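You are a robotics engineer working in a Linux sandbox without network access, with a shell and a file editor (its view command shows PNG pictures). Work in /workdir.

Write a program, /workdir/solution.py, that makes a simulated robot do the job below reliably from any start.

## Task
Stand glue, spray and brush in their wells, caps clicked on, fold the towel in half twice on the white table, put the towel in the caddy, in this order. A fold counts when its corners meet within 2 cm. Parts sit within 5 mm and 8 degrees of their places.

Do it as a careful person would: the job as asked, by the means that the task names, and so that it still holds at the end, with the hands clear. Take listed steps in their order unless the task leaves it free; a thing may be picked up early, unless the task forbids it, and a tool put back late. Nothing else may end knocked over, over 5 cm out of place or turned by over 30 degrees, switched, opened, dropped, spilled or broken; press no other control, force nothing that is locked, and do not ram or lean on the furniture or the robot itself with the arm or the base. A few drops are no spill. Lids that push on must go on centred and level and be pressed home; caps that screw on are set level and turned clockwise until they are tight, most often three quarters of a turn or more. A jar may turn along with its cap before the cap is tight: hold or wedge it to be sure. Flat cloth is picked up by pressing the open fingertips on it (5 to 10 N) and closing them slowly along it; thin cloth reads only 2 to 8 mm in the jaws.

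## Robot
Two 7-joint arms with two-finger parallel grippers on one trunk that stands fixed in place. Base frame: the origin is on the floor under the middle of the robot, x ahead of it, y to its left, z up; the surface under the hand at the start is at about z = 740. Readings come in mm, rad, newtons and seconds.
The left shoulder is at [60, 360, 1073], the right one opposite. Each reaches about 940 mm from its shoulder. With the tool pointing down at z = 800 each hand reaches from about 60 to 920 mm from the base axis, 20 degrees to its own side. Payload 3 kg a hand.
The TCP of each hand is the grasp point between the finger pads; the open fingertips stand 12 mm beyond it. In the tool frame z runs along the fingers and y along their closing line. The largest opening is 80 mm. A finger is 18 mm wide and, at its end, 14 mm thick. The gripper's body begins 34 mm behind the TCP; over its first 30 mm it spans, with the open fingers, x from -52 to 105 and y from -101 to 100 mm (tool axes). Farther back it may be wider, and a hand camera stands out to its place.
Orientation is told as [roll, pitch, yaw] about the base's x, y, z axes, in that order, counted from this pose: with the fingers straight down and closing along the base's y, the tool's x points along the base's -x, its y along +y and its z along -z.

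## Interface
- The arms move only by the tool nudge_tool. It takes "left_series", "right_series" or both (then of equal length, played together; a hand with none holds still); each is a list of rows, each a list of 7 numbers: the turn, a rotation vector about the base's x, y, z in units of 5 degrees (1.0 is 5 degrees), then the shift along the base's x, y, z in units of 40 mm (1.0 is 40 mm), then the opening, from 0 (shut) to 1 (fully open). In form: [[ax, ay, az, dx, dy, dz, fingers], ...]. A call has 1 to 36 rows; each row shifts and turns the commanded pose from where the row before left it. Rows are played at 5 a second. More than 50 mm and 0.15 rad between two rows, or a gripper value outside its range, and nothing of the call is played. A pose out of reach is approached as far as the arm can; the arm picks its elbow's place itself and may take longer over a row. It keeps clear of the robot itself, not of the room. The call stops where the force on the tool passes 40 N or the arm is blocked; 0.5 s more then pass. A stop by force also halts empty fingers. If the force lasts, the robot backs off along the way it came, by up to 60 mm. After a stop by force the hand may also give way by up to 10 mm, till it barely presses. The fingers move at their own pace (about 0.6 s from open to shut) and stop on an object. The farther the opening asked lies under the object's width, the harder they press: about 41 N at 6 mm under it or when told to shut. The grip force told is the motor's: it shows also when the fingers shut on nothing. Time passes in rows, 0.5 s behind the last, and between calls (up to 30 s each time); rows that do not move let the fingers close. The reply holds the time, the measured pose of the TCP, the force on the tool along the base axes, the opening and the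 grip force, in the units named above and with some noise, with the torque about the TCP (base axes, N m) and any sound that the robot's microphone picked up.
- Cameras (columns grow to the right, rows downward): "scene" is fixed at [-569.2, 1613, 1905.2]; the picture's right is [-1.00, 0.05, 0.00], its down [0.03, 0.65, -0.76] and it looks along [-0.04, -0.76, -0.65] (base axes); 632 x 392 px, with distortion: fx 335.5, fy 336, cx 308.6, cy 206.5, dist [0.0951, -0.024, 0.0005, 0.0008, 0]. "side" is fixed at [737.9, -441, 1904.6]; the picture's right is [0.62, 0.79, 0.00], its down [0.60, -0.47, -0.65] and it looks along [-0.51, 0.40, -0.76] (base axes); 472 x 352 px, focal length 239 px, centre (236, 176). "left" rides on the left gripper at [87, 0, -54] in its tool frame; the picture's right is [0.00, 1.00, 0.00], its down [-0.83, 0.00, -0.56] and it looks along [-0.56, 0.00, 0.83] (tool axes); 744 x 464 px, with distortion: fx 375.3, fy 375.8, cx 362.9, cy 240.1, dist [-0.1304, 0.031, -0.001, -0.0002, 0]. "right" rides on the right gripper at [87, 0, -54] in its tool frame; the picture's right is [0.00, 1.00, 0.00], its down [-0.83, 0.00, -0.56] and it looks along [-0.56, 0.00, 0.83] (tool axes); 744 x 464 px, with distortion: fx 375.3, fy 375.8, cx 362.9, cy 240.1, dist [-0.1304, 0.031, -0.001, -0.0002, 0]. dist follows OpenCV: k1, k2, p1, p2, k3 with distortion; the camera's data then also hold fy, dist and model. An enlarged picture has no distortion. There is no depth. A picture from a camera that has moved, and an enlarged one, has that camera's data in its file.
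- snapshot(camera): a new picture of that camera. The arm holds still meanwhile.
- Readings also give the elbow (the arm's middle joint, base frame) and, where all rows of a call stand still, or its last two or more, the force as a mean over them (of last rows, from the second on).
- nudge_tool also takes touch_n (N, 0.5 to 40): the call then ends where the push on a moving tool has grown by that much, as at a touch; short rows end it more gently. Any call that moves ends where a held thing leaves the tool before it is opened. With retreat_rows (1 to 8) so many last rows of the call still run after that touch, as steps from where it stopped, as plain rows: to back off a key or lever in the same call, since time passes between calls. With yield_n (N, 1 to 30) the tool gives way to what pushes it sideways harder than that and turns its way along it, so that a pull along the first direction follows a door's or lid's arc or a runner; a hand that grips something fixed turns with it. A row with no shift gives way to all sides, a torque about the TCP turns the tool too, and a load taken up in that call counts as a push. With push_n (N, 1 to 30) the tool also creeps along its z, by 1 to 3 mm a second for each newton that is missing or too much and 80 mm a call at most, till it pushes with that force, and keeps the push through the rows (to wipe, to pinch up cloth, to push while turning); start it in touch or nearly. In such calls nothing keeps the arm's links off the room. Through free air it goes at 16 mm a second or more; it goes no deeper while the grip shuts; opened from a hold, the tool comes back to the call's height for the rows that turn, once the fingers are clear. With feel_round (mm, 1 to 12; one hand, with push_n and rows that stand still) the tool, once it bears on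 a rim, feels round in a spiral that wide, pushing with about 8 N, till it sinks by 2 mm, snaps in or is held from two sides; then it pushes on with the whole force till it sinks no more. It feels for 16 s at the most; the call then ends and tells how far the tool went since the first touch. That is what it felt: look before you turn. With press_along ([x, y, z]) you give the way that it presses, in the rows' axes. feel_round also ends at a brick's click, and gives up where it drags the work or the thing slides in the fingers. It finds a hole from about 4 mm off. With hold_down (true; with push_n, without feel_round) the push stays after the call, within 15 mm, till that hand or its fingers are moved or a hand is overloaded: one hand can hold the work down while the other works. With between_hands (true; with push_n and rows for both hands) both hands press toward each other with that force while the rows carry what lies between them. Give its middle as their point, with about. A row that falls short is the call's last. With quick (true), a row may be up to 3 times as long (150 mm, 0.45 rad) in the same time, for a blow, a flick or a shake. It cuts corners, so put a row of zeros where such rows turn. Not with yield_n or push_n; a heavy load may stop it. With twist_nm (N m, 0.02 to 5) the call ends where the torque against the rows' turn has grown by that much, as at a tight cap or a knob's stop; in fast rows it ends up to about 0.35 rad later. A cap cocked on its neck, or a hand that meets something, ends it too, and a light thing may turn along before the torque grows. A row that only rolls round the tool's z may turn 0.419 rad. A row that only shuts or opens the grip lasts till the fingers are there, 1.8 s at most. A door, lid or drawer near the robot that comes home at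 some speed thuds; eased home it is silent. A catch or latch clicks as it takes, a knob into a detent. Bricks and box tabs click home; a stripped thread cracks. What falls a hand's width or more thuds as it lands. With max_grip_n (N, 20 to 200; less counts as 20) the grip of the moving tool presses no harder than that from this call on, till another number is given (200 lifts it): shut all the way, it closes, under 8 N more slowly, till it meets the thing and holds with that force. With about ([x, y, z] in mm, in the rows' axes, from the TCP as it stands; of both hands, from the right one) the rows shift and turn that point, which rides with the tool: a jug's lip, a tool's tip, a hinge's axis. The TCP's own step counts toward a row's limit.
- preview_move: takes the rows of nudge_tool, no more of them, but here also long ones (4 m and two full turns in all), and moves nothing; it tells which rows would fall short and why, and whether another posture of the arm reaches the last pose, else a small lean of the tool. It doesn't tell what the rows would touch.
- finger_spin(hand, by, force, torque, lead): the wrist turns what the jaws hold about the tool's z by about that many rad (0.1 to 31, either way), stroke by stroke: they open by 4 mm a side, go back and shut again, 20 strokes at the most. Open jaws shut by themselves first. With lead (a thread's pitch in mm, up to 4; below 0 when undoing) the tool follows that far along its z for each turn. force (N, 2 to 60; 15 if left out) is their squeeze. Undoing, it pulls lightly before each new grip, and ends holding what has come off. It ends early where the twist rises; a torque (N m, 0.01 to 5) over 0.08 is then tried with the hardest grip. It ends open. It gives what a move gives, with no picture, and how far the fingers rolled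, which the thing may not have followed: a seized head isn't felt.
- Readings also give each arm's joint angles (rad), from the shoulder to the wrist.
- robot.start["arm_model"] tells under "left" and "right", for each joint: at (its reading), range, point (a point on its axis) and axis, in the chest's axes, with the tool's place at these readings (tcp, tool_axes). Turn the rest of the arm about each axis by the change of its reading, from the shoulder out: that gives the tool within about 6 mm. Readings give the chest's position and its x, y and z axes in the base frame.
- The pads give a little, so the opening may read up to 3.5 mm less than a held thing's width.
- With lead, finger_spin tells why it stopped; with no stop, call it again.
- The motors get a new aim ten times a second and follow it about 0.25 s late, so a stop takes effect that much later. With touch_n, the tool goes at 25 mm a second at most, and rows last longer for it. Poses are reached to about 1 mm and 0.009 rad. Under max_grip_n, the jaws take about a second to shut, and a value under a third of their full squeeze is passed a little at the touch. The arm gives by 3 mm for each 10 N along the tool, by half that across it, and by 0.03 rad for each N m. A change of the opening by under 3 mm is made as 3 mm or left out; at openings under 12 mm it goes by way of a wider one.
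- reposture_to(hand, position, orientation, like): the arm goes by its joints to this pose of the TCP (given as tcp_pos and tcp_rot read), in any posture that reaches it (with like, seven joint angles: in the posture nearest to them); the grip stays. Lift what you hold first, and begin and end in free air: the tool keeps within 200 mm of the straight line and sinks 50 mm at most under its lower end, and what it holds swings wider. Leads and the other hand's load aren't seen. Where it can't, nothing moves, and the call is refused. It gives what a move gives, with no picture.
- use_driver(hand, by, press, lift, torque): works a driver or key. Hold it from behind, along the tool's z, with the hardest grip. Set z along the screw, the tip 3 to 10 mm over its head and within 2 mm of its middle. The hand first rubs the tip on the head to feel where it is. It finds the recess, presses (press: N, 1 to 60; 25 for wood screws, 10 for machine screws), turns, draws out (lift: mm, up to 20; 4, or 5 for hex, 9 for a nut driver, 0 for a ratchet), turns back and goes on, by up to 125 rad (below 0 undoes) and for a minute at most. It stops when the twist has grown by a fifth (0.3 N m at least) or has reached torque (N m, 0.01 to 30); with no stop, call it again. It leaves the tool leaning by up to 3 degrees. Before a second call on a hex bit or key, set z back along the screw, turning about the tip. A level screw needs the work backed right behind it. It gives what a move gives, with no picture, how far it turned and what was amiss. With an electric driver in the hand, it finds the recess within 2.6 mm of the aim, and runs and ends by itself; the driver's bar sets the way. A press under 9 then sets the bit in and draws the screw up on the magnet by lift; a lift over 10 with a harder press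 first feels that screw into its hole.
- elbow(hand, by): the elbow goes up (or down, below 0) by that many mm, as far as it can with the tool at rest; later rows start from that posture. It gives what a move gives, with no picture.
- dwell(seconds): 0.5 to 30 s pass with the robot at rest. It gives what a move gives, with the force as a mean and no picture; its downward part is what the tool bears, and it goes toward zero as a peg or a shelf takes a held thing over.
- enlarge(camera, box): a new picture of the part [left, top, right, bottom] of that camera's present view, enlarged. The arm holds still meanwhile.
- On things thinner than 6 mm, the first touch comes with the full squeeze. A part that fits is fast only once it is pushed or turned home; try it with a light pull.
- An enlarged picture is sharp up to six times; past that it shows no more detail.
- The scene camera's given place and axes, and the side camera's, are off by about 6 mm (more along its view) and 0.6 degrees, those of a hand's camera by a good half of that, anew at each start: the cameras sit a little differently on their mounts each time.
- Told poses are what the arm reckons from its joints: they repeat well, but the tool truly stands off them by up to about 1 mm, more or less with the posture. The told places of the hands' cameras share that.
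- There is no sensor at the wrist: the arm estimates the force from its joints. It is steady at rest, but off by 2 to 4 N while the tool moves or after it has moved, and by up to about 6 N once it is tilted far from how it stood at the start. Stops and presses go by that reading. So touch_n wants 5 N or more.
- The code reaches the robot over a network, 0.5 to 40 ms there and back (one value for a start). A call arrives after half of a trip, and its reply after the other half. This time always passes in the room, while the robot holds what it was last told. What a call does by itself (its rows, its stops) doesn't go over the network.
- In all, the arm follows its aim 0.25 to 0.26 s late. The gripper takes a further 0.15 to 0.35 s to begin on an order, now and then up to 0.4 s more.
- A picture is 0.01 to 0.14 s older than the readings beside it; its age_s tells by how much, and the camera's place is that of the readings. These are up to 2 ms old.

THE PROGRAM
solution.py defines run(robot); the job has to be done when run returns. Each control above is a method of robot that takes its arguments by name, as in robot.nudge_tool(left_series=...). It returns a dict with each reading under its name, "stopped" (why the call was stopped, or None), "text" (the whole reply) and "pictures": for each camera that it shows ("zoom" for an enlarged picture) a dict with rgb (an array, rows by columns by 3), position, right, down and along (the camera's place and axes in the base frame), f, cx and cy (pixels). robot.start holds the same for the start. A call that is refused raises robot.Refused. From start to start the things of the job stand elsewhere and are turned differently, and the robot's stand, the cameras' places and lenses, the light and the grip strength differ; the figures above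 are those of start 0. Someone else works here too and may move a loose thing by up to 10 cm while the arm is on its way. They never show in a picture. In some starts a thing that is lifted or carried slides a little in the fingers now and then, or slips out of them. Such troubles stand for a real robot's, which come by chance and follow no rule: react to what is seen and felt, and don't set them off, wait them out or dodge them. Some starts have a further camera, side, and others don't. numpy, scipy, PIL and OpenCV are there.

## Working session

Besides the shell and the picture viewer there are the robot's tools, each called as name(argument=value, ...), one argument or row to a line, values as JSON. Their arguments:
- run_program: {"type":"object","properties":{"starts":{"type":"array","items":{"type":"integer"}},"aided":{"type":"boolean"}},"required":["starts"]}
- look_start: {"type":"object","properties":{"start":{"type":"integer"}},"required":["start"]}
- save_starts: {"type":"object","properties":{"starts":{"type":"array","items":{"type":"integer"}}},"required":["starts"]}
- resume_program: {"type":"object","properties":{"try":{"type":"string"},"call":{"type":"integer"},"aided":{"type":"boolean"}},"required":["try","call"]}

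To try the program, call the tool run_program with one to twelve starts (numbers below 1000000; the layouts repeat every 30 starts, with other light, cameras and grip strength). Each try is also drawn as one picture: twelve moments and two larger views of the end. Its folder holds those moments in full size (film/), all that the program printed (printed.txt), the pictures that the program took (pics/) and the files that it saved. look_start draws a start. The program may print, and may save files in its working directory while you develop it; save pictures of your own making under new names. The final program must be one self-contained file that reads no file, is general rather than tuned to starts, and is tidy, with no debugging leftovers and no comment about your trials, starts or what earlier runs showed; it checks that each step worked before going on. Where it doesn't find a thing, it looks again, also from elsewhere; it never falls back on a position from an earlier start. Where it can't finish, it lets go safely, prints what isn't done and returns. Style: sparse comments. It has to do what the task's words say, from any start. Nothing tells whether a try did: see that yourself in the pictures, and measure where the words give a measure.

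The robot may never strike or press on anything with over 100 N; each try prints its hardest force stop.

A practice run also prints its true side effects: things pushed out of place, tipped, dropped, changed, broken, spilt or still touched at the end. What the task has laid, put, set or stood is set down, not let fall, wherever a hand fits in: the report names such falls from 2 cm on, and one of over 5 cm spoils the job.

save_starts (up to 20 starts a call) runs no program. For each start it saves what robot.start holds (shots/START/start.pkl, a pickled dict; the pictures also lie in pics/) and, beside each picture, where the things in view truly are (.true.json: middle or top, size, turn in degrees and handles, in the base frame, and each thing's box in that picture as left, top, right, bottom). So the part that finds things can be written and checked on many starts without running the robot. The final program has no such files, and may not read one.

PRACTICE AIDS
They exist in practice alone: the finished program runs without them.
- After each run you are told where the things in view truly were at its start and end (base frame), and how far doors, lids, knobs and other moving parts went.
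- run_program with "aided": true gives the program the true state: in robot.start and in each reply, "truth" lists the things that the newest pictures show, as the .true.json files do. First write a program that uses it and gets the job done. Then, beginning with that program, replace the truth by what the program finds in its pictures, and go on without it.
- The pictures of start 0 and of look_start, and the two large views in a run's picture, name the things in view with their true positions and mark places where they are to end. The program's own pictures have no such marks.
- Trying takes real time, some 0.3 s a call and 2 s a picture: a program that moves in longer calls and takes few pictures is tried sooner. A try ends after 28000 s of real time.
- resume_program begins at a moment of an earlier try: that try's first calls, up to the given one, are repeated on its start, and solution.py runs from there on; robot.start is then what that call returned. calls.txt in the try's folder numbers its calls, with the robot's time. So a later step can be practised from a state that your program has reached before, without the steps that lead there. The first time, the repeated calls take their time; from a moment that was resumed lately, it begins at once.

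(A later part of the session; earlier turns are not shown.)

```bash
cd /workdir && cat src/g_fold.py src/h_carry.py src/i_run.py && cat dev/mk.sh dev/ed.py dev/cap.py dev/full.py
```

```text
    # ------------------------------------------------------------ folding

    def midline(self, sheet, way, insets):
        """Middle, heading and length of the line across `way` that halves the towel, less an inset at each end."""
        far, near = sheet.ends(way)
        left, right = ((far[h] + near[h]) / 2 for h in HANDS)
        left, right = left + insets[0] * unit(right - left), right + insets[1] * unit(left - right)
        return (left + right) / 2, heading(left - right) % 360, norm(left - right)

    def fold(self, middle, across, span, lean):
        """Lifts the towel by its midline, turns it parallel to the table's edge and lays it down; tells if both hands kept it."""
        rig = self.rig
        lane = span, lean, 70 - span / 2, 930, max(self.bench.near + 240, 550)
        top, over = at(middle, 930), vec(480, next(self.over_edge(*lane))[0]["left"][0][1] - span / 2, 930)
        self.go([abreast(top, across, span, lean) | {"speed": 110}]
                + [abreast(top + f * (over - top), across + f * (90 - across), span, lean)
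                   for f in np.linspace(0, 1, 2 + int(abs(across - 90) / 16))[1:]], speed=130, spin=0.11)
        log('HANG', [rig.width(h) for h in HANDS]); rel(rig, 'hang')  #D
        kept = self.holding(HANDS)
        legs = next((legs for legs in self.over_edge(*lane) if rig.can(legs, 40)), None) or next(self.over_edge(*lane))
        log('  lane', round(legs[0]['left'][0][1] - span / 2), [angles(h, *legs[1][h]).round().tolist() for h in HANDS], 'beyond', round(self.bench.near - legs[1]['left'][0][0]))  #D
        stop = rig.play(legs, speed=130, spin=0.11) if kept else True
        if stop:
            rig.play(legs[-4:], speed=130, spin=0.11)
        log('LAID', stop); rel(rig, 'laid')  #D
        kept = self.holding(HANDS)
        self.place = (rig.aim["left"][0] + rig.aim["right"][0]) / 2 - (70, 0, 0)
        rig.play([{h: (None, None, 30) for h in HANDS}])
        rig.play([{h: (rig.aim[h][0] + away,) for h in HANDS} for away in ((10, 0, 0), (20, 0, 12), (45, 0, 35))], speed=100)
        return kept

    def hover(self, poses, jaw):
        """Stops just over the poses; returns for each hand where to aim and the force that it reads in free air."""
        rig = self.rig
        self.go(self.approach(poses) + [{h: (p + 14 * UP, None, jaw) for h, (p, _) in poses.items()} | {"speed": 100}])
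        return {h: (p + np.clip(rig.aim[h][0] - rig.pos(h), -2, 2), rig.force(h)[2]) for h, (p, _) in poses.items()}

    def bear(self, h, p, free, force):
        """Sets the fingertips on the cloth with a force."""
        rig = self.rig
        if p is not None:
            rig.move(h, p + UP, speed=30)
        for _ in range(3):
            surplus = rig.force(h)[2] - free - force
            if abs(surplus) < 2:
                break
            rig.shift(h, 0.36 * surplus * UP, speed=25)

    def first_fold(self, sheet):
        middle, across, span = self.midline(sheet, sheet.axis(vec(1, 0, 0)), (16, 16))
        poses = abreast(at(middle, PRESS), across, span, (0, 0))
        mark('fold1', [p for p, _ in poses.values()]); c = tc(self.rig)  #D
        if not self.nip(poses, 44):
            self.let_go(HANDS)
            return False
        kept = self.fold(middle, across, span, (0, 0))
        pairlog(self.rig, c, across)  #D
        return kept

    def bite(self, middle, across, span):
        """Pinches up both ends of the strip's midline; the left jaws then grip the ridge anew, which takes both layers."""
        def line(z):
            return abreast(at(middle, z), across, span, LEAN)

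        rig = self.rig
        mark('fold2', [p for p, _ in line(0).values()]); c = tc(self.rig)  #D
        marks = self.hover(line(PRESS + 3), 41)
        self.bear("right", *marks["right"], 11)
        rig.grip("right", 0, max_grip_n=20)
        rig.shift("right", 18 * UP, speed=40)
        self.bear("left", *marks["left"], 12)
        rig.grip("left", 0, max_grip_n=20)
        rig.play([line(790)], speed=60)
        take(rig, c, 'up')  #D
        if self.holding(["right"]):
            rig.grip("left", 30)
            rig.play([{"left": line(768)["left"]}], speed=60)
            rig.grip("left", 0, max_grip_n=20)
            rig.play([line(795)], speed=60)
            take(rig, c, 'again')  #D
        if self.holding(HANDS):
            return True
        rig.play([line(PRESS + 7)], speed=40)
        self.let_go(HANDS, 41)
        return False

    def second_fold(self, sheet):
        for _ in range(3):
            middle, across, span = self.midline(sheet, sheet.lengthwise(), (38, 12))
            if self.bite(middle, across, span):
                kept = self.fold(middle, across, span, LEAN)
                rel(self.rig, 'PACKET')  #D
                return kept
            sheet = self.look(420)
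            log('AGAIN', sheet.shaped(1), sheet.sides.round(), sheet.blunt().round())  #D
            if not sheet.shaped(1):
                break
        return False

    def even(self, packet):
        """Whether the layers end together at the packet's open corner, and lie down there."""
        corner, slack = min(packet.box, key=lambda p: p @ vec(1, -1, 0)), self.slack()
        log('EVEN', packet.sides.round(1), round(packet.ragged(corner)), round(100 * packet.creased(corner), 1), 'slack', round(slack, 1))  #D
        return (packet.sides.sum() < 325.5 + slack / 2 and packet.ragged(corner) < 9 + slack
                and packet.creased(corner) < 0.031 + slack / 800 and self.rise(packet, [corner], 330, 145, -12, FULL) < 13 + slack)

    def attempt(self):
        """Spreads the towel and folds it twice; tells if that came out even, and opens it again if not."""
        sheet = self.spread(self.look())
        log('FLAT at call', _N[0], self.rig.read['time'])  #D
        kept = self.first_fold(sheet)
        sheet = self.look(420)
        log('FOLDED 1 at call', _N[0], kept, sheet.shaped(1), sheet.sides.round(), round(sheet.area, 3), sheet.blunt().round())  #D
        if kept and sheet.shaped(1) and self.curl(sheet) < 11 + self.slack():
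            kept = self.second_fold(sheet)
            sheet = self.look(420)
            log('FOLDED 2 at call', _N[0], kept, sheet.shaped(2), sheet.sides.round(), round(sheet.area, 3), sheet.blunt().round())  #D
            if kept and sheet.shaped(2) and self.even(sheet):
                return True
        if sheet.shaped(1, 4) or sheet.shaped(2, 4):
            self.unfold(sheet)
        return False

    def run(self):
        mishaps = 0
        while self.slack() < PATIENCE:
            try:
                if self.attempt():
                    return
            except Failed as trouble:
                log('NOTE mishap', trouble)  #D
                mishaps += 1
                if mishaps > 3:
                    raise
                self.rig.set_down()
        raise Failed("the towel could not be folded evenly")


# ---------------------------------------------------------------- bringing the folded towel into the tray

NIP = 89.0
# Ways in from the caddy's -x side, each with a cost: x, y of the packet's middle and the heading of its closed corner.
HOME = (-7, -19, 45)
ENTRIES = [
    (0, [(-208, -218, 45), HOME]),
    (100, [(-250, -55, 0), (-105, -55, 5), (-45, -45, 28), HOME]),
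    (300, [(-45, -250, 90), (-45, -115, 85), (-33, -55, 62), HOME]),
    (200, [(-215, 45, -60), (-165, -15, -38), (-95, -45, -5), (-40, -38, 25), HOME]),
]


def steps(track):
    """A track of (x, y, heading) in steps of at most 25 mm and 8 degrees."""
    parts = [np.linspace(a, b, 2 + int(max(norm((b - a)[:2]) / 25, abs(b[2] - a[2]) / 8)))[1:] for a, b in zip(track, track[1:])]
    return np.vstack([track[:1], *parts])


def square(state, half=81.0):
    return np.array([at(state, TABLE) + half * 2 ** 0.5 * toward(state[2] + a) for a in range(0, 360, 90)])


def eased(h, p, axes):
    """The pose, leaning toward or away from the shoulder just as far as the reach asks."""
    across = np.cross(at(p - shoulder(h), 0), UP)
    poses = ((p, turn(across, lean) @ axes) for lean in sorted(range(-24, 31, 2), key=abs))
    return next((pose for pose in poses if 230 < stretch(h, *pose) < 660), (p, axes))


class Carrier:
    """Moves the twice-folded towel without hanging it up, which would part its corners."""

    def __init__(self, folder):
        self.folder, self.bench, self.rig = folder, folder.bench, folder.rig
        self.state = vec(*folder.place[:2], -45)

    def look(self):
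        """Finds the packet anew, keeping track of its closed corner."""
        for height in (330, 430, 560):
            p = at(self.state, TABLE + height)
            h = "left" if p[1] > -20 else "right"
            self.folder.make_way(h)
            yaws = heading(p - shoulder(h)) - SIDE[h] * vec(0, 45, 90, 135)
            yaw = min(yaws, key=lambda yaw: abs(stretch(h, p - tool(yaw, 25) @ LENS, tool(yaw, 25)) - 480))
            view = self.bench.overlook(h, p, height, yaw)
            sheet = find_sheet(view, self.bench.far + 60, min(self.bench.caddy.level(p), FLOOR) + 5)
            if sheet:
                middle = sheet.box.mean(0)
                self.state = vec(*middle[:2], self.state[2] + wrap(heading(sheet.box[0] - sheet.box[1]) + 45 - self.state[2], 90))
                if sheet.whole:
                    draw_sheet(self.rig, view, sheet); log('STATE', self.state.round(), 'local', self.bench.caddy.local(middle)[:2].round(), round(wrap(self.state[2] - self.bench.caddy.pose[2]))); rel(self.rig, 'look')  #D
                    return sheet
        raise Failed("the folded towel was not found")

    def free(self, h, pose, opening, wrist):
        skin = hand_points(opening)
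        body = pose[0] + skin[skin[:, 2] < -12] @ pose[1].T
        return within_reach(h, *pose, wrist) and stretch(h, *pose) < 672 and self.bench.headroom(body, self.bench.things(), 6) > 2

    def prefix(self, h, poses, opening, wrist=155):
        """How many of the poses the hand can go through."""
        yaws = [angles(h, *pose)[0] for pose in poses]
        return next((k for k, pose in enumerate(poses)
                     if abs(yaws[k] - yaws[max(k - 1, 0)]) > 90 or not self.free(h, pose, opening, wrist)), len(poses))

    # ------------------------------------------------------------ sliding under two fingertips

    def way_to(self, goal):
        """A track on the table that keeps the packet off the caddy."""
        caddy, start = self.bench.caddy, self.state
        goal = vec(*goal[:2], start[2] + wrap(goal[2] - start[2]))
        track = np.linspace(start, goal, 12)
        for state in track[1:-1]:
            away = unit(at(state, 0) - caddy.place((0, 30, 0)))[:2]
            while caddy.level(np.vstack([np.linspace(a, b, 6) for a, b in zip(square(state), np.roll(square(state), 1, 0))]), 14).max() > TABLE:
                state[:2] += 4 * away
        return steps(track)

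    def slide(self, track):
        """Slides the packet as far along the track as one hold allows."""
        rig, z = self.rig, min(self.bench.caddy.level(at(track[0], 0)), FLOOR) + 18
        options = []
        for h, yaw, tilt in itertools.product(HANDS, range(0, 360, 30), (0, 15, 28)):
            poses = [(at(state, z - 0.02 * tilt), tool(yaw + state[2] - track[0, 2], tilt)) for state in track]
            count = self.prefix(h, poses, FULL)
            if count > 1:
                strain = max(abs(stretch(h, *pose) - 470) / 200 + abs(angles(h, *pose)[0] - easy_yaw(h, pose[0])) / 150 for pose in poses[:count])
                options.append((3 * count / len(track) + 2 * (count == len(track)) - tilt / 30 - strain / 3, h, poses[:count]))
        for _, h, poses in sorted(options, key=lambda option: -option[0])[:12]:
            self.folder.make_way(h)
            if rig.can(self.folder.approach({h: poses[0]}) + [{h: pose} for pose in poses[::2] + poses[-1:]]):
                log('SLIDE', h, len(poses), len(track), angles(h, *poses[0]).round(), angles(h, *poses[-1]).round())  #D
                mark = self.folder.hover({h: poses[0]}, FULL)[h]
                self.folder.bear(h, *mark, 8)
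                offset = rig.aim[h][0] - poses[0][0]
                rig.play([{h: (p + offset, axes)} for p, axes in poses[1:]], speed=130)
                rig.move(h, at(rig.aim[h][0], 890), speed=150)
                self.state = track[len(poses) - 1].copy()
                return
        raise Failed("the folded towel is out of reach")

    # ------------------------------------------------------------ drawing it over the rim

    def draw_poses(self, track, yaw, tilt, lean):
        """The left hand on the packet's closed corner: nipping, along the track, and setting down clear of the wells."""
        def hold(state, z, tilt):
            return at(state, z) + NIP * toward(state[2]), tool(state[2] + yaw, tilt)

        p, axes = hold(track[0], 16, tilt)
        along = [eased("left", *hold(state, 800, lean * np.clip(1.8 - norm((state - track[-1])[:2]) / 90, 0, 1))) for state in track[1:]]
        return [(p + self.bench.caddy.level(p) * UP, axes), *along, eased("left", *hold(track[-1], FLOOR + 18 - lean / 12, lean))]

    def entries(self):
        """The ways into the tray that the hand can follow, the best first."""
        bench, caddy, found = self.bench, self.bench.caddy, []
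        for (cost, way), mirror in itertools.product(ENTRIES, (1, -1)):
            track = steps(np.array([(*caddy.place((mirror * x, y, 0))[:2], caddy.pose[2] + 90 + mirror * (a - 90)) for x, y, a in way]))
            approach = self.way_to(track[0])
            corners = np.vstack([square(state)[:, 0] for state in np.vstack([approach, track])])
            beyond = np.maximum([bench.near - corners.min(), 3 * (corners.max() - bench.far - 15), track[0, 1] - caddy.pose[1] - 40], 0).sum()
            length = np.linalg.norm(np.diff(approach[:, :2], axis=0), axis=1).sum()
            for tilt, askew, lean in itertools.product((0, 12, -12, 24), (0, 12, -12), (-12, 0)):
                grip = (90 * mirror + askew, tilt, lean)
                poses = self.draw_poses(track, *grip)
                if self.prefix("left", poses, 52, 163) == len(poses):
                    found.append((length + 8 * beyond + 10 * abs(tilt) + 5 * abs(askew) + cost, track, grip))
                    break
        log('ENTRIES', [(round(f[0]), caddy.local(at(f[1][0], 0))[:2].round().tolist(), *f[2:]) for f in sorted(found, key=lambda entry: entry[0])[:4]])  #D
        return [entry[1:] for entry in sorted(found, key=lambda entry: entry[0])]

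    def draw_in(self, track, grip):
        rig, folder, h = self.rig, self.folder, "left"
        start = self.state + (0, 0, track[0, 2] - self.state[2] - wrap(track[0, 2] - self.state[2]))
        track = track + np.clip(np.linspace(1, -1, len(track)), 0, 1)[:, None] * (start - track[0])
        first, *poses, (end, axes) = self.draw_poses(track, *grip)
        folder.make_way(h)
        folder.bear(h, *folder.hover({h: first}, 52)[h], 11)
        rig.grip(h, 0, max_grip_n=40)
        rig.move(h, at(first[0], 795) + 8 * toward(start[2]), speed=80, max_grip_n=200)
        rel(rig, 'nipped')  #D
        if not folder.holding([h]):
            return folder.let_go([h])
        stop = rig.play([{h: pose} for pose in poses], speed=125)
        rel(rig, 'dragged')  #D
        if stop or not folder.holding([h]):
            log('NOTE drag', stop)  #D
            self.state = track[np.linalg.norm([p - rig.pos(h) for p, _ in poses], axis=1).argmin()].copy()
            return folder.let_go([h])
        slope = abs(axes[2, 1])
        rig.move(h, end + max(10, 20 * slope) * UP, axes, speed=50)
        if slope < 0.1:
            folder.bear(h, end, rig.force(h)[2], 7)
        rig.grip(h, 48)
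        rig.move(h, at(end, 890), speed=120)
        self.state = track[-1].copy()

    def run(self):
        self.folder.make_way("left")
        self.bench.measure_caddy("left")
        caddy, sheet = self.bench.caddy, self.look()
        for track, grip in self.entries()[:1]:
            for _ in range(10):
                off = np.linalg.norm(track[:, :2] - self.state[:2], axis=1)
                if (caddy.level(sheet.border) > TABLE).mean() > 0.12:
                    self.draw_in(track[min(off.argmin(), len(track) - 2):], grip)
                elif off[0] < 15 and abs(wrap(self.state[2] - track[0, 2])) < 12:
                    log('STAGED at call', _N[0])  #D
                    self.draw_in(track, grip)
                else:
                    self.slide(self.way_to(track[0]))
                sheet = self.look()
                if abs(caddy.local(at(self.state, 0))[:2]).max() < 28:
                    return sheet
        raise Failed("the towel could not be brought into the tray")


# ---------------------------------------------------------------- the job

def run(robot):
    rig = Rig(robot)
    bench = Bench(rig)
    due = ["standing glue, spray and brush in their wells, caps on", "folding the towel twice", "putting the towel in the caddy"]
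    try:
        rig.stand_by("left")
        rig.look("left")
        bench.measure_table()
        Stower(bench).run()
        log('STOWED at call', _N[0], rig.read['time'])  #D
        due.pop(0)
        folder = Folder(bench)
        folder.run()
        due.pop(0)
        packet = Carrier(folder).run()
        log('IN TRAY', packet.sides.round(), round(packet.area, 3), packet.blunt().round(), rig.read['time'])  #D
        if not packet.shaped(2, 1.5):
            raise Failed("its folds have shifted")
        due.pop(0)
    except (Failed, robot.Refused) as trouble:
        log('FAILED', trouble)  #D
        print(f"Not done: {'; '.join(due)} ({trouble}).")
    try:
        rig.set_down()
        for h in HANDS:
            rig.park(h)
    except (Failed, robot.Refused) as trouble:
        print(f"The hands are not clear: {trouble}.")
#!/bin/bash
cd /workdir; cat src/*.py dev/dbg.py $(for n in "$@"; do echo dev/$n.py; done) > solution.py; python3 dev/lint.py solution.py
def sub(f,a,b,n=1):
    s=open(f).read(); assert a in s,(f,a); open(f,'w').write(s.replace(a,b,n))
def between(f,a,z,b):
    s=open(f).read(); i=s.index(a); j=s.index(z,i) if z else len(s); open(f,'w').write(s[:i]+b+s[j:])
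A,B,C,D,E,F,G,H,I=['/workdir/src/%s.py'%n for n in 'a_base b_view c_things d_bench e_stow f_towel g_fold h_carry i_run'.split()]
PATIENCE = 4.0

_job = run
def run(robot):
    try: _job(robot)
    except Exception:
        import traceback; log('CRASH', traceback.format_exc()[-600:].replace('\n', ' | '))
```

```bash
cd /workdir && cat src/a_base.py src/d_bench.py
```

```text
"""Stow glue, spray and brush in the caddy, fold the towel twice and lay it in the tray."""
import contextlib
import functools
import itertools
import math
import re

import cv2
import numpy as np
from scipy import ndimage
from scipy.optimize import least_squares
from scipy.spatial import cKDTree
from scipy.spatial.transform import Rotation

HANDS = ("left", "right")
SIDE = {"left": 1.0, "right": -1.0}
OTHER = {"left": "right", "right": "left"}
DOWN = np.diag([-1.0, 1.0, -1.0])
UP = np.array([0.0, 0.0, 1.0])
TABLE = 740.0
TIP = 12.0
FULL = 80.0
LENS = np.array([87.0, 0.0, -54.0])


class Failed(Exception):
    """A step that could not be brought about."""


# ---------------------------------------------------------------- geometry

def vec(*v):
    return np.array(v, float)


def norm(v):
    return float(np.linalg.norm(v))


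def unit(v):
    return np.asarray(v, float) / max(norm(v), 1e-9)


def at(p, z):
    return vec(p[0], p[1], z)


def heading(v):
    return math.degrees(math.atan2(v[1], v[0]))


def toward(degrees):
    return vec(math.cos(math.radians(degrees)), math.sin(math.radians(degrees)), 0)


def wrap(degrees, period=360.0):
    return (degrees + period / 2) % period - period / 2


def turn(axis, degrees):
    return Rotation.from_rotvec(unit(axis) * degrees, degrees=True).as_matrix()


def tool(yaw=0.0, tilt=0.0, roll=0.0):
    """Tool axes; a positive tilt swings the fingers toward the camera's side."""
    return Rotation.from_euler("xyz", [roll, tilt, yaw], degrees=True).as_matrix() @ DOWN


def twist(a, b):
    return Rotation.from_matrix(b @ a.T).as_rotvec()


def spun(rotvec):
    return Rotation.from_rotvec(rotvec).as_matrix()


def shoulder(h):
    return vec(60, 360 * SIDE[h], 1073)


def angles(h, p, axes):
    """Yaw, tilt and roll of a tool, the yaw counted within the range of that hand's wrist."""
    roll, tilt, yaw = Rotation.from_matrix(axes @ DOWN).as_euler("xyz", degrees=True)
    middle = heading(p - shoulder(h)) - 45 * SIDE[h]
    return vec(middle + wrap(yaw - middle), tilt, roll)


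def stretch(h, p, axes):
    """How far the wrist has to be from the shoulder for this pose."""
    flange = p - 210 * axes[:, 2] - shoulder(h)
    along = flange @ axes[:, 2]
    return math.hypot(norm(flange - along * axes[:, 2]) - 88, along)


def within_reach(h, p, axes, wrist=155):
    middle = heading(p - shoulder(h)) - 45 * SIDE[h]
    return 218 < stretch(h, p, axes) < 692 and abs(angles(h, p, axes)[0] - middle) < wrist


def sweep(h, start, end, count=None):
    """Poses that lead from one pose to another the way round that the wrist allows."""
    a, b = angles(h, *start), angles(h, *end)
    count = count or max(1, math.ceil(max(abs(b - a)) / 40))
    return [(start[0] + f * (end[0] - start[0]), tool(*(a + f * (b - a)))) for f in np.linspace(0, 1, count + 1)[1:]]


def climb(score, start, steps, rounds):
    """Pattern search for the best score; the steps are halved after each round."""
    best, top = vec(*start), score(vec(*start))
    for moves in (np.diag(steps) / 2 ** k for k in range(rounds)):
        for _ in range(12):
            value, trial = max(((score(best + m), best + m) for m in (*moves, *-moves)), key=lambda t: t[0])
            if value <= top:
                break
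            top, best = value, trial
    return best, top


# ---------------------------------------------------------------- motion

class Rig:
    """Absolute, straight moves on top of the robot's relative rows."""

    def __init__(self, robot):
        self.robot = robot
        self.read = robot.start
        self.aim, self.clicks = {}, 0
        self.jaw = {h: min(FULL, self.width(h)) for h in HANDS}
        self.cameras = {}
        for h in HANDS:
            self.sync(h)

    def pos(self, h):
        return vec(*self.read[h + "_tcp_pos"])

    def axes(self, h):
        return Rotation.from_euler("xyz", self.read[h + "_tcp_rot"]).as_matrix() @ DOWN

    def pose(self, h):
        return self.pos(h), self.axes(h)

    def width(self, h):
        return float(self.read[h + "_gripper_width"])

    def force(self, h):
        return vec(*self.read[h + "_wrist_force"])

    def joints(self, h):
        return vec(*self.read[h + "_joint angles"])

    def sync(self, h):
        self.aim[h] = self.pose(h)

    def call(self, name, **args):
        reply = getattr(self.robot, name)(**args)
        if "left_tcp_pos" in reply:
            self.read = reply
        self.clicks += len(re.findall("heard:.*(?:snap|click)", reply["text"]))
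        return reply

    def rows(self, legs, speed, spin):
        """Rows for legs of the form {hand: (position, axes, opening)}; None keeps a value."""
        hands = [h for h in HANDS if any(h in leg for leg in legs)]
        state = {h: (*self.aim[h], self.jaw[h]) for h in hands}
        rows = {h: [] for h in hands}
        for leg in legs:
            count, goal = leg.get("rows", 1), {}
            for h in hands:
                wish = (*leg.get(h, ()), None, None, None)
                goal[h] = tuple(old if new is None else new for old, new in zip(state[h], wish))
                count = max(count, math.ceil(norm(goal[h][0] - state[h][0]) * 5 / leg.get("speed", speed) - 1e-6),
                            math.ceil(norm(twist(state[h][1], goal[h][1])) / spin - 1e-6))
            for h in hands:
                step = [*np.degrees(twist(state[h][1], goal[h][1])) / (5 * count),
                        *(goal[h][0] - state[h][0]) / (40 * count)]
                jaws = np.linspace(state[h][2], goal[h][2], count + 1)[1:] if leg.get("slow") else [goal[h][2]] * count
                rows[h] += [[*map(float, step), float(np.clip(j / FULL, 0, 1))] for j in jaws]
            state = goal
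        return rows

    def play(self, legs, speed=230.0, spin=0.145, **options):
        """Runs the legs; returns why they were stopped, or None."""
        rows = self.rows(legs, speed, spin)
        total = len(next(iter(rows.values())))
        size = math.ceil(total / math.ceil(total / 36))
        for first in range(0, total, size):
            part = {h: r[first:first + size] for h, r in rows.items()}
            reply = self.call("nudge_tool", **{h + "_series": r for h, r in part.items()}, **options)
            stop = reply["stopped"] or ("out of reach" if "hand out of reach" in reply["text"] else None)
            last = re.search(r"stopped in row (\d+)", reply["text"])
            for h, r in part.items():
                p, axes = self.aim[h]
                for row in r:
                    p = p + 40 * vec(*row[3:6])
                    axes = Rotation.from_rotvec(5 * vec(*row[:3]), degrees=True).as_matrix() @ axes
                self.aim[h] = (p, axes)
                self.jaw[h] = FULL * r[min(int(last[1]) if last else 36, len(r)) - 1][6]
                astray = norm(p - self.pos(h)) > 8 + 0.5 * norm(self.force(h))
                if astray and not stop and "push_n" not in options: log('NOTE desync', h, (p - self.pos(h)).round())  #D
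                if stop or astray or "push_n" in options:
                    self.sync(h)
            if stop:
                return stop
        return None

    def move(self, h, p=None, axes=None, jaw=None, **options):
        return self.play([{h: (p, axes, jaw)}], **options)

    def shift(self, h, by, **options):
        return self.move(h, self.aim[h][0] + by, **options)

    def grip(self, h, jaw, **options):
        self.play([{h: (None, None, jaw)}], **options)
        return self.width(h)

    def wait(self, seconds):
        self.call("dwell", seconds=seconds)

    def can(self, legs, stride=1e4):
        """Whether the arms could play the legs; short strides tell it more surely."""
        rows = self.rows(legs, 5 * stride, stride / 300)
        try:
            return "every row is in reach" in self.call("preview_move", **{h + "_series": r for h, r in rows.items()})["text"]
        except self.robot.Refused:
            return False

    def reaches(self, h, poses):
        return self.can([{h: pose} for pose in poses])

    def route(self, h, start, end, height):
        """Up to a height, across and down."""
        over = [(at(p, max(p[2], height)), axes) for p, axes in (start, end)]
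        poses = [over[0], *sweep(h, *over), end]
        return [b for a, b in zip([start, *poses], poses) if norm(a[0] - b[0]) + norm(twist(a[1], b[1])) > 1e-4] or [end]

    def straighten(self, h):
        """Brings an empty arm's elbow back on top once the shoulder has wandered round."""
        for attempt in range(2):
            if abs(self.joints(h)[2]) < 1.1:
                return
            if attempt:
                self.stand_by(h)
            self.move(h, at(self.aim[h][0], max(self.aim[h][0][2], 960)))
            p, axes = self.aim[h]
            swing, yaw = np.radians([-heading(p - shoulder(h)), angles(h, p, axes)[0]]) * SIDE[h]
            with contextlib.suppress(self.robot.Refused):
                self.call("reposture_to", hand=h, position=self.read[h + "_tcp_pos"], orientation=self.read[h + "_tcp_rot"],
                          like=[float(swing), 0.3, 0, 2.2, 0, 0.9, float(swing + yaw)])
            log('NOTE straightened', h, attempt, self.joints(h).round(1))  #D
            self.sync(h)

    def travel(self, h, p, axes, jaw=None, height=910.0, **options):
        for _ in range(3):
            legs = [{h: pose} for pose in self.route(h, self.aim[h], (p, axes), height)]
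            legs[min(1, len(legs) - 1)][h] += (jaw,)
            stop = self.play(legs, **options)
            if not stop:
                return
            if stop != "out of reach" or not self.separate():
                break
        self.shift(h, 30 * UP, speed=60)
        raise Failed(f"the {h} hand was stopped on its way: {stop}")

    def separate(self):
        """Draws raised hands apart if the arms may be in each other's way; tells if it did."""
        close = self.pos("left")[1] - self.pos("right")[1] < 300
        raised = [h for h in HANDS if close and self.pos(h)[2] > 880]
        log('NOTE separate', raised)  #D
        for h in raised:
            self.shift(h, (0, 60 * SIDE[h], 0))
        return bool(raised)

    def stand_by(self, h):
        p = vec(430, 280, 1000) if h == "left" else vec(450, -480, 980)
        if norm(self.aim[h][0] - p) > 5:
            self.travel(h, p, tool(-90 * SIDE[h]), FULL, height=930)

    def glide(self, poses):
        """Legs that take the hands to their poses together, each in a straight line."""
        return [dict(zip(poses, step)) for step in zip(*(sweep(h, self.aim[h], poses[h], 4) for h in poses))]

    def set_down(self):
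        """Sets down what the hands still hold and takes them up."""
        for h in HANDS:
            self.sync(h)
        holding = [h for h in HANDS if self.jaw[h] < 1 and self.width(h) > 0.8]
        if holding:
            drop = min(self.aim[h][0][2] for h in holding) - TABLE - TIP
            self.play([{h: (self.aim[h][0] - drop * UP,) for h in holding}], touch_n=7)
            self.play([{h: (None, None, self.width(h) + 20) for h in holding}])
        self.play([{h: (at(p, max(p[2], 910)),) for h, (p, _) in self.aim.items()}], speed=100)

    def park(self, h):
        self.straighten(h)
        self.travel(h, vec(330, 560 * SIDE[h], 1020), tool(), FULL)

    def look(self, h):
        self.wait(0.5)
        view = View(self.call("snapshot", camera=h)["pictures"][h])
        if h not in self.cameras:
            self.cameras[h] = Camera(view, *self.pose(h))
        return self.cameras[h].placed(view, *self.pose(h), self.width(h))


# ---------------------------------------------------------------- the table and what is on it

ORDER = ("glue", "spray", "brush", "glue cap", "spray cap")
DEPTH = 580.0  # of the strip of table that is used


@functools.cache
def hand_points(opening):
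    """Points on the skin of the fingers, gripper, camera and wrist, in the tool's axes."""
    near = opening / 2
    boxes = [(-32, 32, -101, 101, -105, -34), (-53, -30, -19, 19, -82, -43), (30, 105, -22, 22, -80, -40),
             (-50, 50, -50, 50, -260, -105)]
    for s in (-1, 1):
        boxes += [(-9, 9, s * near, s * (near + 14), -10, TIP), (-11, 11, s * near, s * (near + 27), -34, -10)]
    points = []
    for box in boxes:
        lines = [np.linspace(a, b, 2 + int(abs(b - a) / 14)) for a, b in zip(box[::2], box[1::2])]
        grid = np.stack(np.meshgrid(*lines, indexing="ij"), -1)
        skin = np.ones(grid.shape[:3], bool)
        skin[1:-1, 1:-1, 1:-1] = False
        points.append(grid[skin])
    return np.vstack(points)


def table_limits(view):
    """The table's near edge and where other things begin on its far and right sides, or None."""
    light = cv2.GaussianBlur(np.log(view.image.mean(2) + 0.05), (0, 0), 1.2)
    smooth = cv2.erode(((np.hypot(*np.gradient(light)) < 0.025) & view.tones["white"] & view.open).astype(np.uint8), None)
    chart = Chart(view.eye[:2] - (350, 600), view.eye[:2] + (550, 300), 4.0)
    level = chart.points(TABLE)
    found = blobs(cv2.morphologyEx(view.sample(smooth, level), cv2.MORPH_OPEN, np.ones((3, 3))), 10000)
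    if not found:
        return None
    bare = found[0]
    ahead = np.where(bare, chart.x, np.nan)[:, (abs(chart.y[0] - view.eye[1]) < 80) & bare.any(0)]
    near, far = np.median(np.nanmin(ahead, 0)) - 5, np.median(np.nanmax(ahead, 0)) + 5
    towel = ndimage.binary_dilation(view.sample(view.tones["orange"].astype(np.uint8), level), iterations=8)
    unseen = ndimage.binary_dilation(view.sample(view.open.astype(np.uint8), level) == 0, iterations=4)
    taken = ndimage.binary_opening(~bare & ~towel & ~unseen, iterations=3) & (abs(chart.x - near - 220) < 180)
    right = chart.y[taken & (chart.y < view.eye[1] - 120)].max(initial=chart.y.min())
    return (near, min(far, near + DEPTH), right) if far - near > 450 else None


class Bench:
    """What is known of the table, the caddy and its things."""

    def __init__(self, rig):
        self.rig, self.caddy = rig, None
        self.near = self.far = self.right = None
        self.done, self.loose = set(), {}

    def standing(self):
        return {name: stowed(name, self.caddy, name + " cap" in self.done) for name in WELLS if name in self.done}

    def things(self, but=None):
        return [thing for name, thing in (self.standing() | self.loose).items() if name != but]

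    def headroom(self, points, things, margin=3.0):
        """How far the points stay above whatever is under them."""
        under = np.maximum.reduce([self.caddy.level(points, margin), 825 * (points[:, 1] < self.right + margin),
                                   np.minimum(TABLE + 1.4 * (points[:, 0] + margin - self.far), 1015)])
        low = points[:, 2] < 900
        if things and low.any():
            discs = np.vstack([thing.discs() for thing in things])
            over = np.linalg.norm(points[low, None, :2] - discs[:, :2], axis=2) < discs[:, 3] + margin + 5
            under[low] = np.maximum(under[low], (over * discs[:, 2]).max(1))
        return float((points[:, 2] - under).min())

    def room(self, pose, opening, things, margin=3.0):
        return self.headroom(pose[0] + hand_points(opening) @ pose[1].T, things, margin)

    def overlook(self, h, p, height, yaw):
        """A picture from straight above a place."""
        axes = tool(yaw, 25)
        self.rig.travel(h, at(p, TABLE + height) - axes @ LENS, axes, FULL, height=880)
        return self.rig.look(h)

    def measure_table(self):
        for x, y in ((490, -230), (450, -300), (560, -150)):
            limits = table_limits(self.overlook("right", (x, y), 580, 0))
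            if limits:
                self.near, self.far, self.right = limits
                return
        raise Failed("the table was not found")

    def vantages(self, h, target, wishes):
        """Pictures of a place, for each wish (yaw, tilt, distance) from as near that yaw as the arm allows."""
        rig, views, used = self.rig, [], []
        for yaw, tilt, distance in wishes:
            for change in (0, -30, 30, -60, 60, -90, -120, 90):
                axes = tool(SIDE[h] * (yaw + change), tilt)
                p = target - distance * axes @ vec(-0.45, 0, 0.89) - axes @ LENS
                fresh = all(abs(yaw + change - a) > 50 or tilt != b for a, b in used)
                if fresh and 300 < norm((p - shoulder(h))[:2]) < 760 and rig.reaches(h, rig.route(h, rig.aim[h], (p, axes), 910)):
                    rig.travel(h, p, axes, FULL)
                    views.append(rig.look(h))
                    used.append((yaw + change, tilt))
                    break
        return views

    def seek_caddy(self, h):
        places = [self.caddy.place((0, 30, 0))] if self.caddy else []
        for p in places + [(470, 180), (540, 380), (500, -50), (620, 200), (400, 450), (500, -300)]:
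            for view in self.vantages(h, at(p, TABLE), [(0, 28, 500)]):
                caddy = find_caddy(view, self.caddy if self.done else None)
                if caddy:
                    self.caddy = caddy
                    return
        raise Failed("the caddy was not found")

    def measure_caddy(self, h, distance=330, yaw=0):
        """Fixes the caddy's pose from two close pictures, and returns them."""
        for attempt in range(4):
            if attempt or not self.caddy:
                self.seek_caddy(h)
            wishes = [(yaw - 25 * attempt - more, 0, distance + 15 * attempt) for more in (0, 75)]
            views = self.vantages(h, self.caddy.place((0, 40, BLOCK)), wishes)
            if len(views) > 1 and not (self.done or self.rig.cameras[h].tuned):
                self.rig.cameras[h].tune(views, self.caddy)
            poses = [fit.pose for view in views if (fit := self.caddy.refined(view))]
            if len(poses) >= (1 if attempt else 2) and norm(poses[0][:2] - poses[-1][:2]) < 5 + 3 * attempt:
                self.caddy = Caddy(np.mean(poses, 0))
                return views
        raise Failed("the caddy could not be measured")
```

```bash
cd /workdir && cat dev/dbg.py dev/d2.py dev/xp.py dev/e64.py; cat dev/fl.sh dev/an123.py
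```

```text
import time as _time, pickle as _pickle
def log(*a):
    with open('log.txt', 'a') as f: print(*a, file=f)
_call = Rig.call
_N = [0]
LAST = {}
def _dbg_call(self, name, **args):
    t = _time.time()
    L = _call(self, name, **args)
    _N[0] += 1
    if L.get('truth'):
        LAST.update({t_['name'] + ('T' if 'top' in t_ else ''): t_ for t_ in L['truth']})
    s = '#%d %s w%.1f' % (_N[0], name, _time.time() - t)
    if 'time' in L:
        s += ' t%.1f' % L['time']
        for h in HANDS:
            if h + '_series' in args or args.get('hand') == h or name == 'dwell':
                s += ' | %s %s r%s F%s w%.1f g%.0f' % (h[0].upper(), L[h + '_tcp_pos'], np.round(np.degrees(L[h + '_tcp_rot'])).astype(int).tolist(), L[h + '_wrist_force'], L[h + '_gripper_width'], L[h + '_grip_force'])
                if abs(L[h + '_joint angles'][2]) > 0.9: s += ' J%s E%d' % (np.round(L[h + '_joint angles'][:3], 1).tolist(), L[h + '_elbow'][1])
        known = ('stops so far', 'time', 'left_', 'right_', 'chest', 'left joints allow', 'right joints allow')
        extra = [l for l in L['text'].split('\n') if not l.startswith(known)]
        if 'out of reach' in L['text']: s += ' elbows %s %s joints %s %s' % (L['left_elbow'], L['right_elbow'], L['left_joint angles'], L['right_joint angles'])
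        if extra: s += ' !! ' + ' / '.join(extra)
    elif name == 'preview_move':
        s += ' ' + L['text']
    else:
        s += ' ' + str(args)
    log(s)
    return L
Rig.call = _dbg_call
def corners(rig, cam='scene', fresh=True):
    if fresh: rig.call('snapshot', camera=cam)
    t = LAST.get('towel')
    if t is None: return None
    log('   own', [[int(v) for v in c] for c in t['own_corners']], 'open', t.get('lies_open'), 'top', t.get('top_z'), {k: v for k, v in t.items() if k not in ('own_corners', 'lies_open', 'top_z', 'name', 'corners', 'centre')})
    return np.array(t['own_corners'])
TN = {'glue': 'glue stick', 'spray': 'bed spray', 'brush': 'nozzle brush'}
def tr(g, name, fresh=True):
    if 'truth' not in g.robot.start: return
    if fresh: g.call('snapshot', camera='side' if 'side' in g.robot.start['pictures'] else 'scene')
    t = LAST.get(TN.get(name, name)); c = LAST.get('caddyT')
    if t and c: log('   TRUE', name, t['centre'], 'tilt', t.get('tilt'), 'yaw', t.get('yaw'), '| caddy', c['top'], c['yaw'])
def show(v, things, caddy, tag):
    k = 2; im = cv2.resize(v.rgb, None, fx=k, fy=k, interpolation=cv2.INTER_CUBIC)
    for t in things:
        if t is None: continue
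        pts, _ = t.contour(v)
        for p in v.project(t.place(pts)): cv2.circle(im, (int((p[0] + .5) * k), int((p[1] + .5) * k)), 1, (255, 255, 0), -1)
    if caddy:
        for p in v.project(caddy.points(v)): cv2.circle(im, (int((p[0] + .5) * k), int((p[1] + .5) * k)), 1, (0, 255, 0), -1)
    cv2.imwrite('dbg_%03d_%s.jpg' % (_N[0], tag), im[..., ::-1])
def cmp(g, thing, well=False):
    if 'truth' not in g.robot.start: return
    g.call('snapshot', camera='scene'); t = LAST.get(TN.get(thing.name, thing.name))
    if t: log('   ERR', thing.name, (thing.place((0, 0, (thing.height + thing.parts[0][1][:, 2].min()) / 2)) - t['centre']).round(1), 'lean', round(thing.lean(), 1), 'true', t.get('tilt'), t.get('up', ''))
I = lambda v: np.round(v).astype(int).tolist()
def tc(g):
    if 'truth' not in g.robot.start: return None
    g.call('snapshot', camera='scene'); return np.array(LAST['towel']['own_corners'])
def spread(c):
    d = c[:, None] - c; return 'spread %.0f / %.0f' % (np.linalg.norm(d[..., :2], axis=2).max(), np.linalg.norm(d, axis=2).max())
def rel(g, note):
    c = tc(g)
    if c is None: return
    m = np.median(c, axis=0); log('REL', note, spread(c), [I(q - at(m, 740)) for q in c], [g.width(h) for h in HANDS])
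def pairlog(g, c0, across):
    if c0 is None: return
    c = tc(g); o = np.argsort(-c0 @ toward(across)); w = toward(across - 90)
    log('STRIP top-bottom', [I(c[min(p, key=lambda k: c0[k] @ w)] - c[max(p, key=lambda k: c0[k] @ w)]) for p in (o[:2], o[2:])])
def take(g, c0, note):
    if c0 is None: return log('TAKE', [g.width(h) for h in HANDS])
    c = tc(g); m = c0[:, 1].mean(); o = sorted(range(4), key=lambda k: (c0[k, 1] > m, -c0[k, 2]))
    log('TAKE', note, [I([c[k, 0] - c0[k, 0], (c[k, 1] - c0[k, 1]) * np.sign(m - c0[k, 1]), c[k, 2] - 740]) for k in o], [g.width(h) for h in HANDS], [round(g.force(h)[2]) for h in HANDS])
def zoomat(g, p, note, cam='scene', r=45):
    v = View(g.call('snapshot', camera=cam)['pictures'][cam]); u = v.project(p)
    z = g.call('enlarge', camera=cam, box=[int(u[0] - r), int(u[1] - .62 * r), int(u[0] + r), int(u[1] + .62 * r)])['pictures']['zoom']['rgb']; cv2.imwrite('pic_%03d_%s_zoom.png' % (_N[0], note), z[..., ::-1])
def resumed(robot):
    g = Rig(robot); g.read = g.call('dwell', seconds=0.5); g.call('snapshot', camera='scene'); robot.start['truth'] = []
    for h in HANDS: g.sync(h); g.jaw[h] = g.width(h) if g.width(h) > 12 else 0
    b = true_bench(g); t = LAST['white tableT']['top']; b.near, b.far, b.right = t[0] - 398, t[0] + 180, t[1] - 338
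    b.loose = {}; b.done = set(ORDER)
    return g, b
SH = {'k': 0}
def draw_sheet(rig, view, sheet):
    ch = Chart(sheet.middle[:2] - 250, sheet.middle[:2] + 250, 1.0)
    im = view.sample(view.rgb, ch.points(742)).copy()
    def ix(p): i = ch.index(p); return int(i[1]), int(i[0])
    for t in sheet.tips:
        p = t.p; cv2.circle(im, ix(p), 3, (0, 255, 0), 2); cv2.putText(im, '%d' % (100 * t.chance), (ix(p)[0] - 35, ix(p)[1] + 15), 0, 0.6, (0, 120, 0), 2)
        for r in t.runs:
            if norm(r) > 120: cv2.line(im, ix(p), ix(p + r), (0, 255, 255), 1)
    c = corners(rig, fresh=False)
    for k, q in enumerate(c if c is not None else ()):
        cv2.circle(im, ix(q), 4, (0, 0, 255), 2); cv2.putText(im, '%d:%d' % (k, q[2] - 740), (ix(q)[0] + 5, ix(q)[1]), 0, 0.6, (0, 0, 255), 2)
    cv2.putText(im, '%.2f %dx%d' % (sheet.area, *sheet.sides), (270, 490), 0, 0.8, (255, 255, 0), 2)
    SH.update(im=im, ix=ix, k=SH['k'] + 1); mark('', [])
    log('SHEET', SH['k'], 'area %.2f' % (sheet.area), np.round(sheet.sides), sheet.middle[:2].round(), np.linalg.norm(sheet.box - sheet.corners, axis=1).round())
def mark(note, pts):
    for p in pts: cv2.circle(SH['im'], SH['ix'](p), 8, (255, 0, 255), 2)
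    cv2.putText(SH['im'], note, (10, 490), 0, 0.8, (255, 255, 0), 2)
    cv2.imwrite('top_%02d.jpg' % SH['k'], SH['im'][..., ::-1])
    if note: log('ACT', note)
def true_bench(g):
    b = Bench(g)
    for t in g.robot.start['truth']: LAST[t['name'] + ('T' if 'top' in t else '')] = t
    if 'caddyT' not in LAST or 'white tableT' not in LAST: g.call('snapshot', camera='scene')
    c = LAST['caddyT']; b.caddy = Caddy((*c['top'][:2], c['yaw']))
    for n in ('glue', 'spray'):
        t = LAST.get(TN[n])
        if t: b.loose[n] = Thing(n, at(t['centre'], 744))
    b.done = {'glue', 'spray', 'brush', 'glue cap', 'spray cap'}; b.loose = {k + '_': v for k, v in b.loose.items()}
    return b
X = {}
def niplog(rig, poses, before): log('NIP', {h[0]: float(v) for h, v in before.items()}, [(rig.width(h), rig.read[h + '_grip_force']) for h in poses])
import fcntl
def variant(options):
    with open('/workdir/dev/counter', 'r+') as f:
        fcntl.flock(f, fcntl.LOCK_EX); k = int(f.read()); f.seek(0); f.write(str(k + 1))
    log('VAR', k, options[k % len(options)]); return options[k % len(options)]
def strip(robot, limit=260):
    g, b = resumed(robot); f = Folder(b)
    b.loose = true_bench(g).loose; b.done = set()
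    g.travel("left", vec(430, 280, 1000), tool(-90), FULL, height=930)
    look = f.look
    def limited(*a):
        if g.read['time'] > limit and not X.get('strip'): raise Failed('late')
        return look(*a)
    f.look = limited
    s = f.spread(f.look()); log('FLAT at call', _N[0], g.read['time'])
    f.first_fold(s); X['strip'] = 1
    s = f.look(420); log('FOLDED 1 at call', _N[0], s.sides.round())
    return g, f, s
def peek(g, note, h='left'):
    cv2.imwrite('pic_%03d_%s.jpg' % (_N[0], note), g.call('snapshot', camera=h)['pictures'][h]['rgb'][..., ::-1])
def run(robot):
    try: main(robot)
    except Exception:
        import traceback; log('CRASH', traceback.format_exc()[-400:].replace('\n', ' | '))
V = dict(a=6, b=9)
def parity(g, s, note):
    c = np.array(LAST['towel']['own_corners']); o = np.argsort(-c[:, 1]); nl = min(o[:2], key=lambda k: c[k, 0])
    far, near = [dict(zip(HANDS, sorted(pair, key=lambda p: -p[1]))) for pair in np.array(sorted(s.corners, key=lambda p: -p[0])).reshape(2, 2, 3)]
    log('PAR', note, nl % 2, 'shear', round(s.shear(), 1), 'diag', round(norm(near['left'] - far['right']) - norm(near['right'] - far['left']), 1), s.blunt().round())
    return nl % 2
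def bite(f, s, off):
    g = f.rig
    middle, across, span = f.midline(s, s.lengthwise(), (38, 12))
    P = lambda z: abreast(at(middle, z), across, span, LEAN); c = tc(g); mark('fold2', [middle])
    side = s.lengthwise()
    poses = {h: (p + side * (off if h == 'left' else off / 3), a) for h, (p, a) in P(PRESS + 3).items()}
    marks = f.hover(poses, 41)
    f.bear('right', *marks['right'], 11)
    g.grip('right', 0, max_grip_n=20); down = {'right': g.aim['right']}; g.shift('right', 18 * UP, speed=40)
    f.bear('left', *marks['left'], 12)
    g.grip('left', 0, max_grip_n=20); down['left'] = g.aim['left']
    g.play([P(780)], speed=60); log('OFF', off); take(g, c, 'up')
    return middle, across, span, down
def main(robot):
    g, b = resumed(robot); f = Folder(b)
    b.loose = true_bench(g).loose; b.done = set(); name = variant(list(V))
    g.stand_by("left")
    s = f.look(); stroked = False
    while True:
        if g.read['time'] > 330: raise Failed('late')
        flat, blunt = s.shaped(0), s.blunt()
        if flat:
            tc(g); odd = parity(g, s, 'flat')
            if blunt.max() < 19 and odd: break
        stroked = flat and odd and not stroked
        if stroked:
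            for corner, short in zip(s.box[blunt >= 15], blunt[blunt >= 15]): f.smooth(corner, unit(corner - s.middle), short)
        elif poses := f.best_pair(s): f.by_pair(poses)
        else: f.by_tip(s)
        s = f.look()
    f.first_fold(s)
    for off in (V[name], 15 - V[name] if name == 'a' else 4):
        s = f.look(420)
        middle, across, span, down = bite(f, s, off)
        if g.width('left') > 3.45 or off != V[name]: break
        g.play([down], speed=40); f.let_go(HANDS, 41)
    f.fold(middle, across, span, LEAN); rel(g, 'PACKET')
    s = f.look(420); log('EVEN', s.sides.round(1))
#!/bin/bash
cd /workdir; r=$1; shift
for s in "$@"; do echo == $s; grep -E "^(VAR|DRAPE|TAUT|SHEET|RISE|FLAT|STRIP|FOLDED|TAKE up|AGAIN|REL PACK|REL dragged|IN TRAY|EVEN|NOTE|CRASH|FAILED|ACT|   own)" runs/${r}_start$s/log.txt | grep -v straightened | sed 's/np.float64//g' | awk '/^   own/{match($0,/\[\[.*\]\]/); o=substr($0,RSTART,RLENGTH); gsub(/\[-?[0-9]+, -?[0-9]+, /,"",o); gsub(/[][,]/,"",o); n=split(o,z," "); o="z"; for(i=1;i<=n;i++) o=o" "z[i]-740; next} /^ACT/{a=a" "$2; next} /^TAUT/{t=$3; next} /^DRAPE/{d=$2; next} /^SHEET/{sub(/SHEET /,""); sub(/area /,""); gsub(/\. /," "); gsub(/\.\]/,"]"); gsub(/  +/," "); print a,t,d,"|",$0,o; t="";d="";a=""; next} /^RISE/{sub(/\] \[\[.*/,"]")} /^FOLDED/{print $1,$2,$6,$7; next} /^TAKE/{sub(/\[\[.*\]\]/,"")} {print}' | cut -c1-120; done
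import re, glob, sys, numpy as np
out=[]
for d in sorted(glob.glob('runs/11[578]_*')+glob.glob('runs/12[1-9]_*')):
    L=open(d+'/log.txt').read().split('\n')
    own=None; idx=None; first=False; lp=rp=None
    for l in L:
        if l.startswith('   own'): own=np.array(eval(re.search(r'\[\[.*?\]\]',l).group()),float)+.5*np.array([1,0,0])
        if l.startswith('ACT fold1'):
            c=own; o=np.argsort(-c[:,1]); nl,fl=sorted(o[:2],key=lambda k:c[k,0]); nr,fr=sorted(o[2:],key=lambda k:c[k,0]); idx=(nl,fl,fr,nr); first=True; lp=None
        m=re.search(r'\| L (\[.*?\]) r(\[.*?\]) F(\[.*?\]) w([\d.]+)',l)
        if m and first:
            p=eval(m[1])
            if p[2]<760 and 38<float(m[4])<43: lp=np.array(p); lr=eval(m[2]); lf=eval(m[3])
        m=re.search(r'\| R (\[.*?\]) r(\[.*?\]) F(\[.*?\]) w([\d.]+)',l)
        if m and first:
            p=eval(m[1])
            if p[2]<760 and 38<float(m[4])<43: rp=np.array(p)
        if l.startswith('TAKE up ') and first and lp is not None:
            first=False; w=eval(re.findall(r'\[[-\d., ]+\]',l)[-2])[0]; c=own[list(idx)]
            u=c[0]+c[1]-c[2]-c[3]; u[2]=0; u/=np.linalg.norm(u); n=np.array([u[1],-u[0],0])
            top=(c[0]+c[3])/2; bot=(c[1]+c[2])/2
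            out.append((idx[0]%2,round((lp-bot)@u,1),'%-12s par %d  Ltop %5.1f Lbot %5.1f  Rtop %5.1f Rbot %5.1f inset %4.0f  z %.1f r%s F%s w %.1f %s'%(d[5:],idx[0]%2,(lp-top)@u,(lp-bot)@u,(rp-top)@u,(rp-bot)@u,(lp-bot)@n,lp[2],lr,lf,w,'OK' if w>3.45 else '')))
for o in sorted(out): print(o[2])
```

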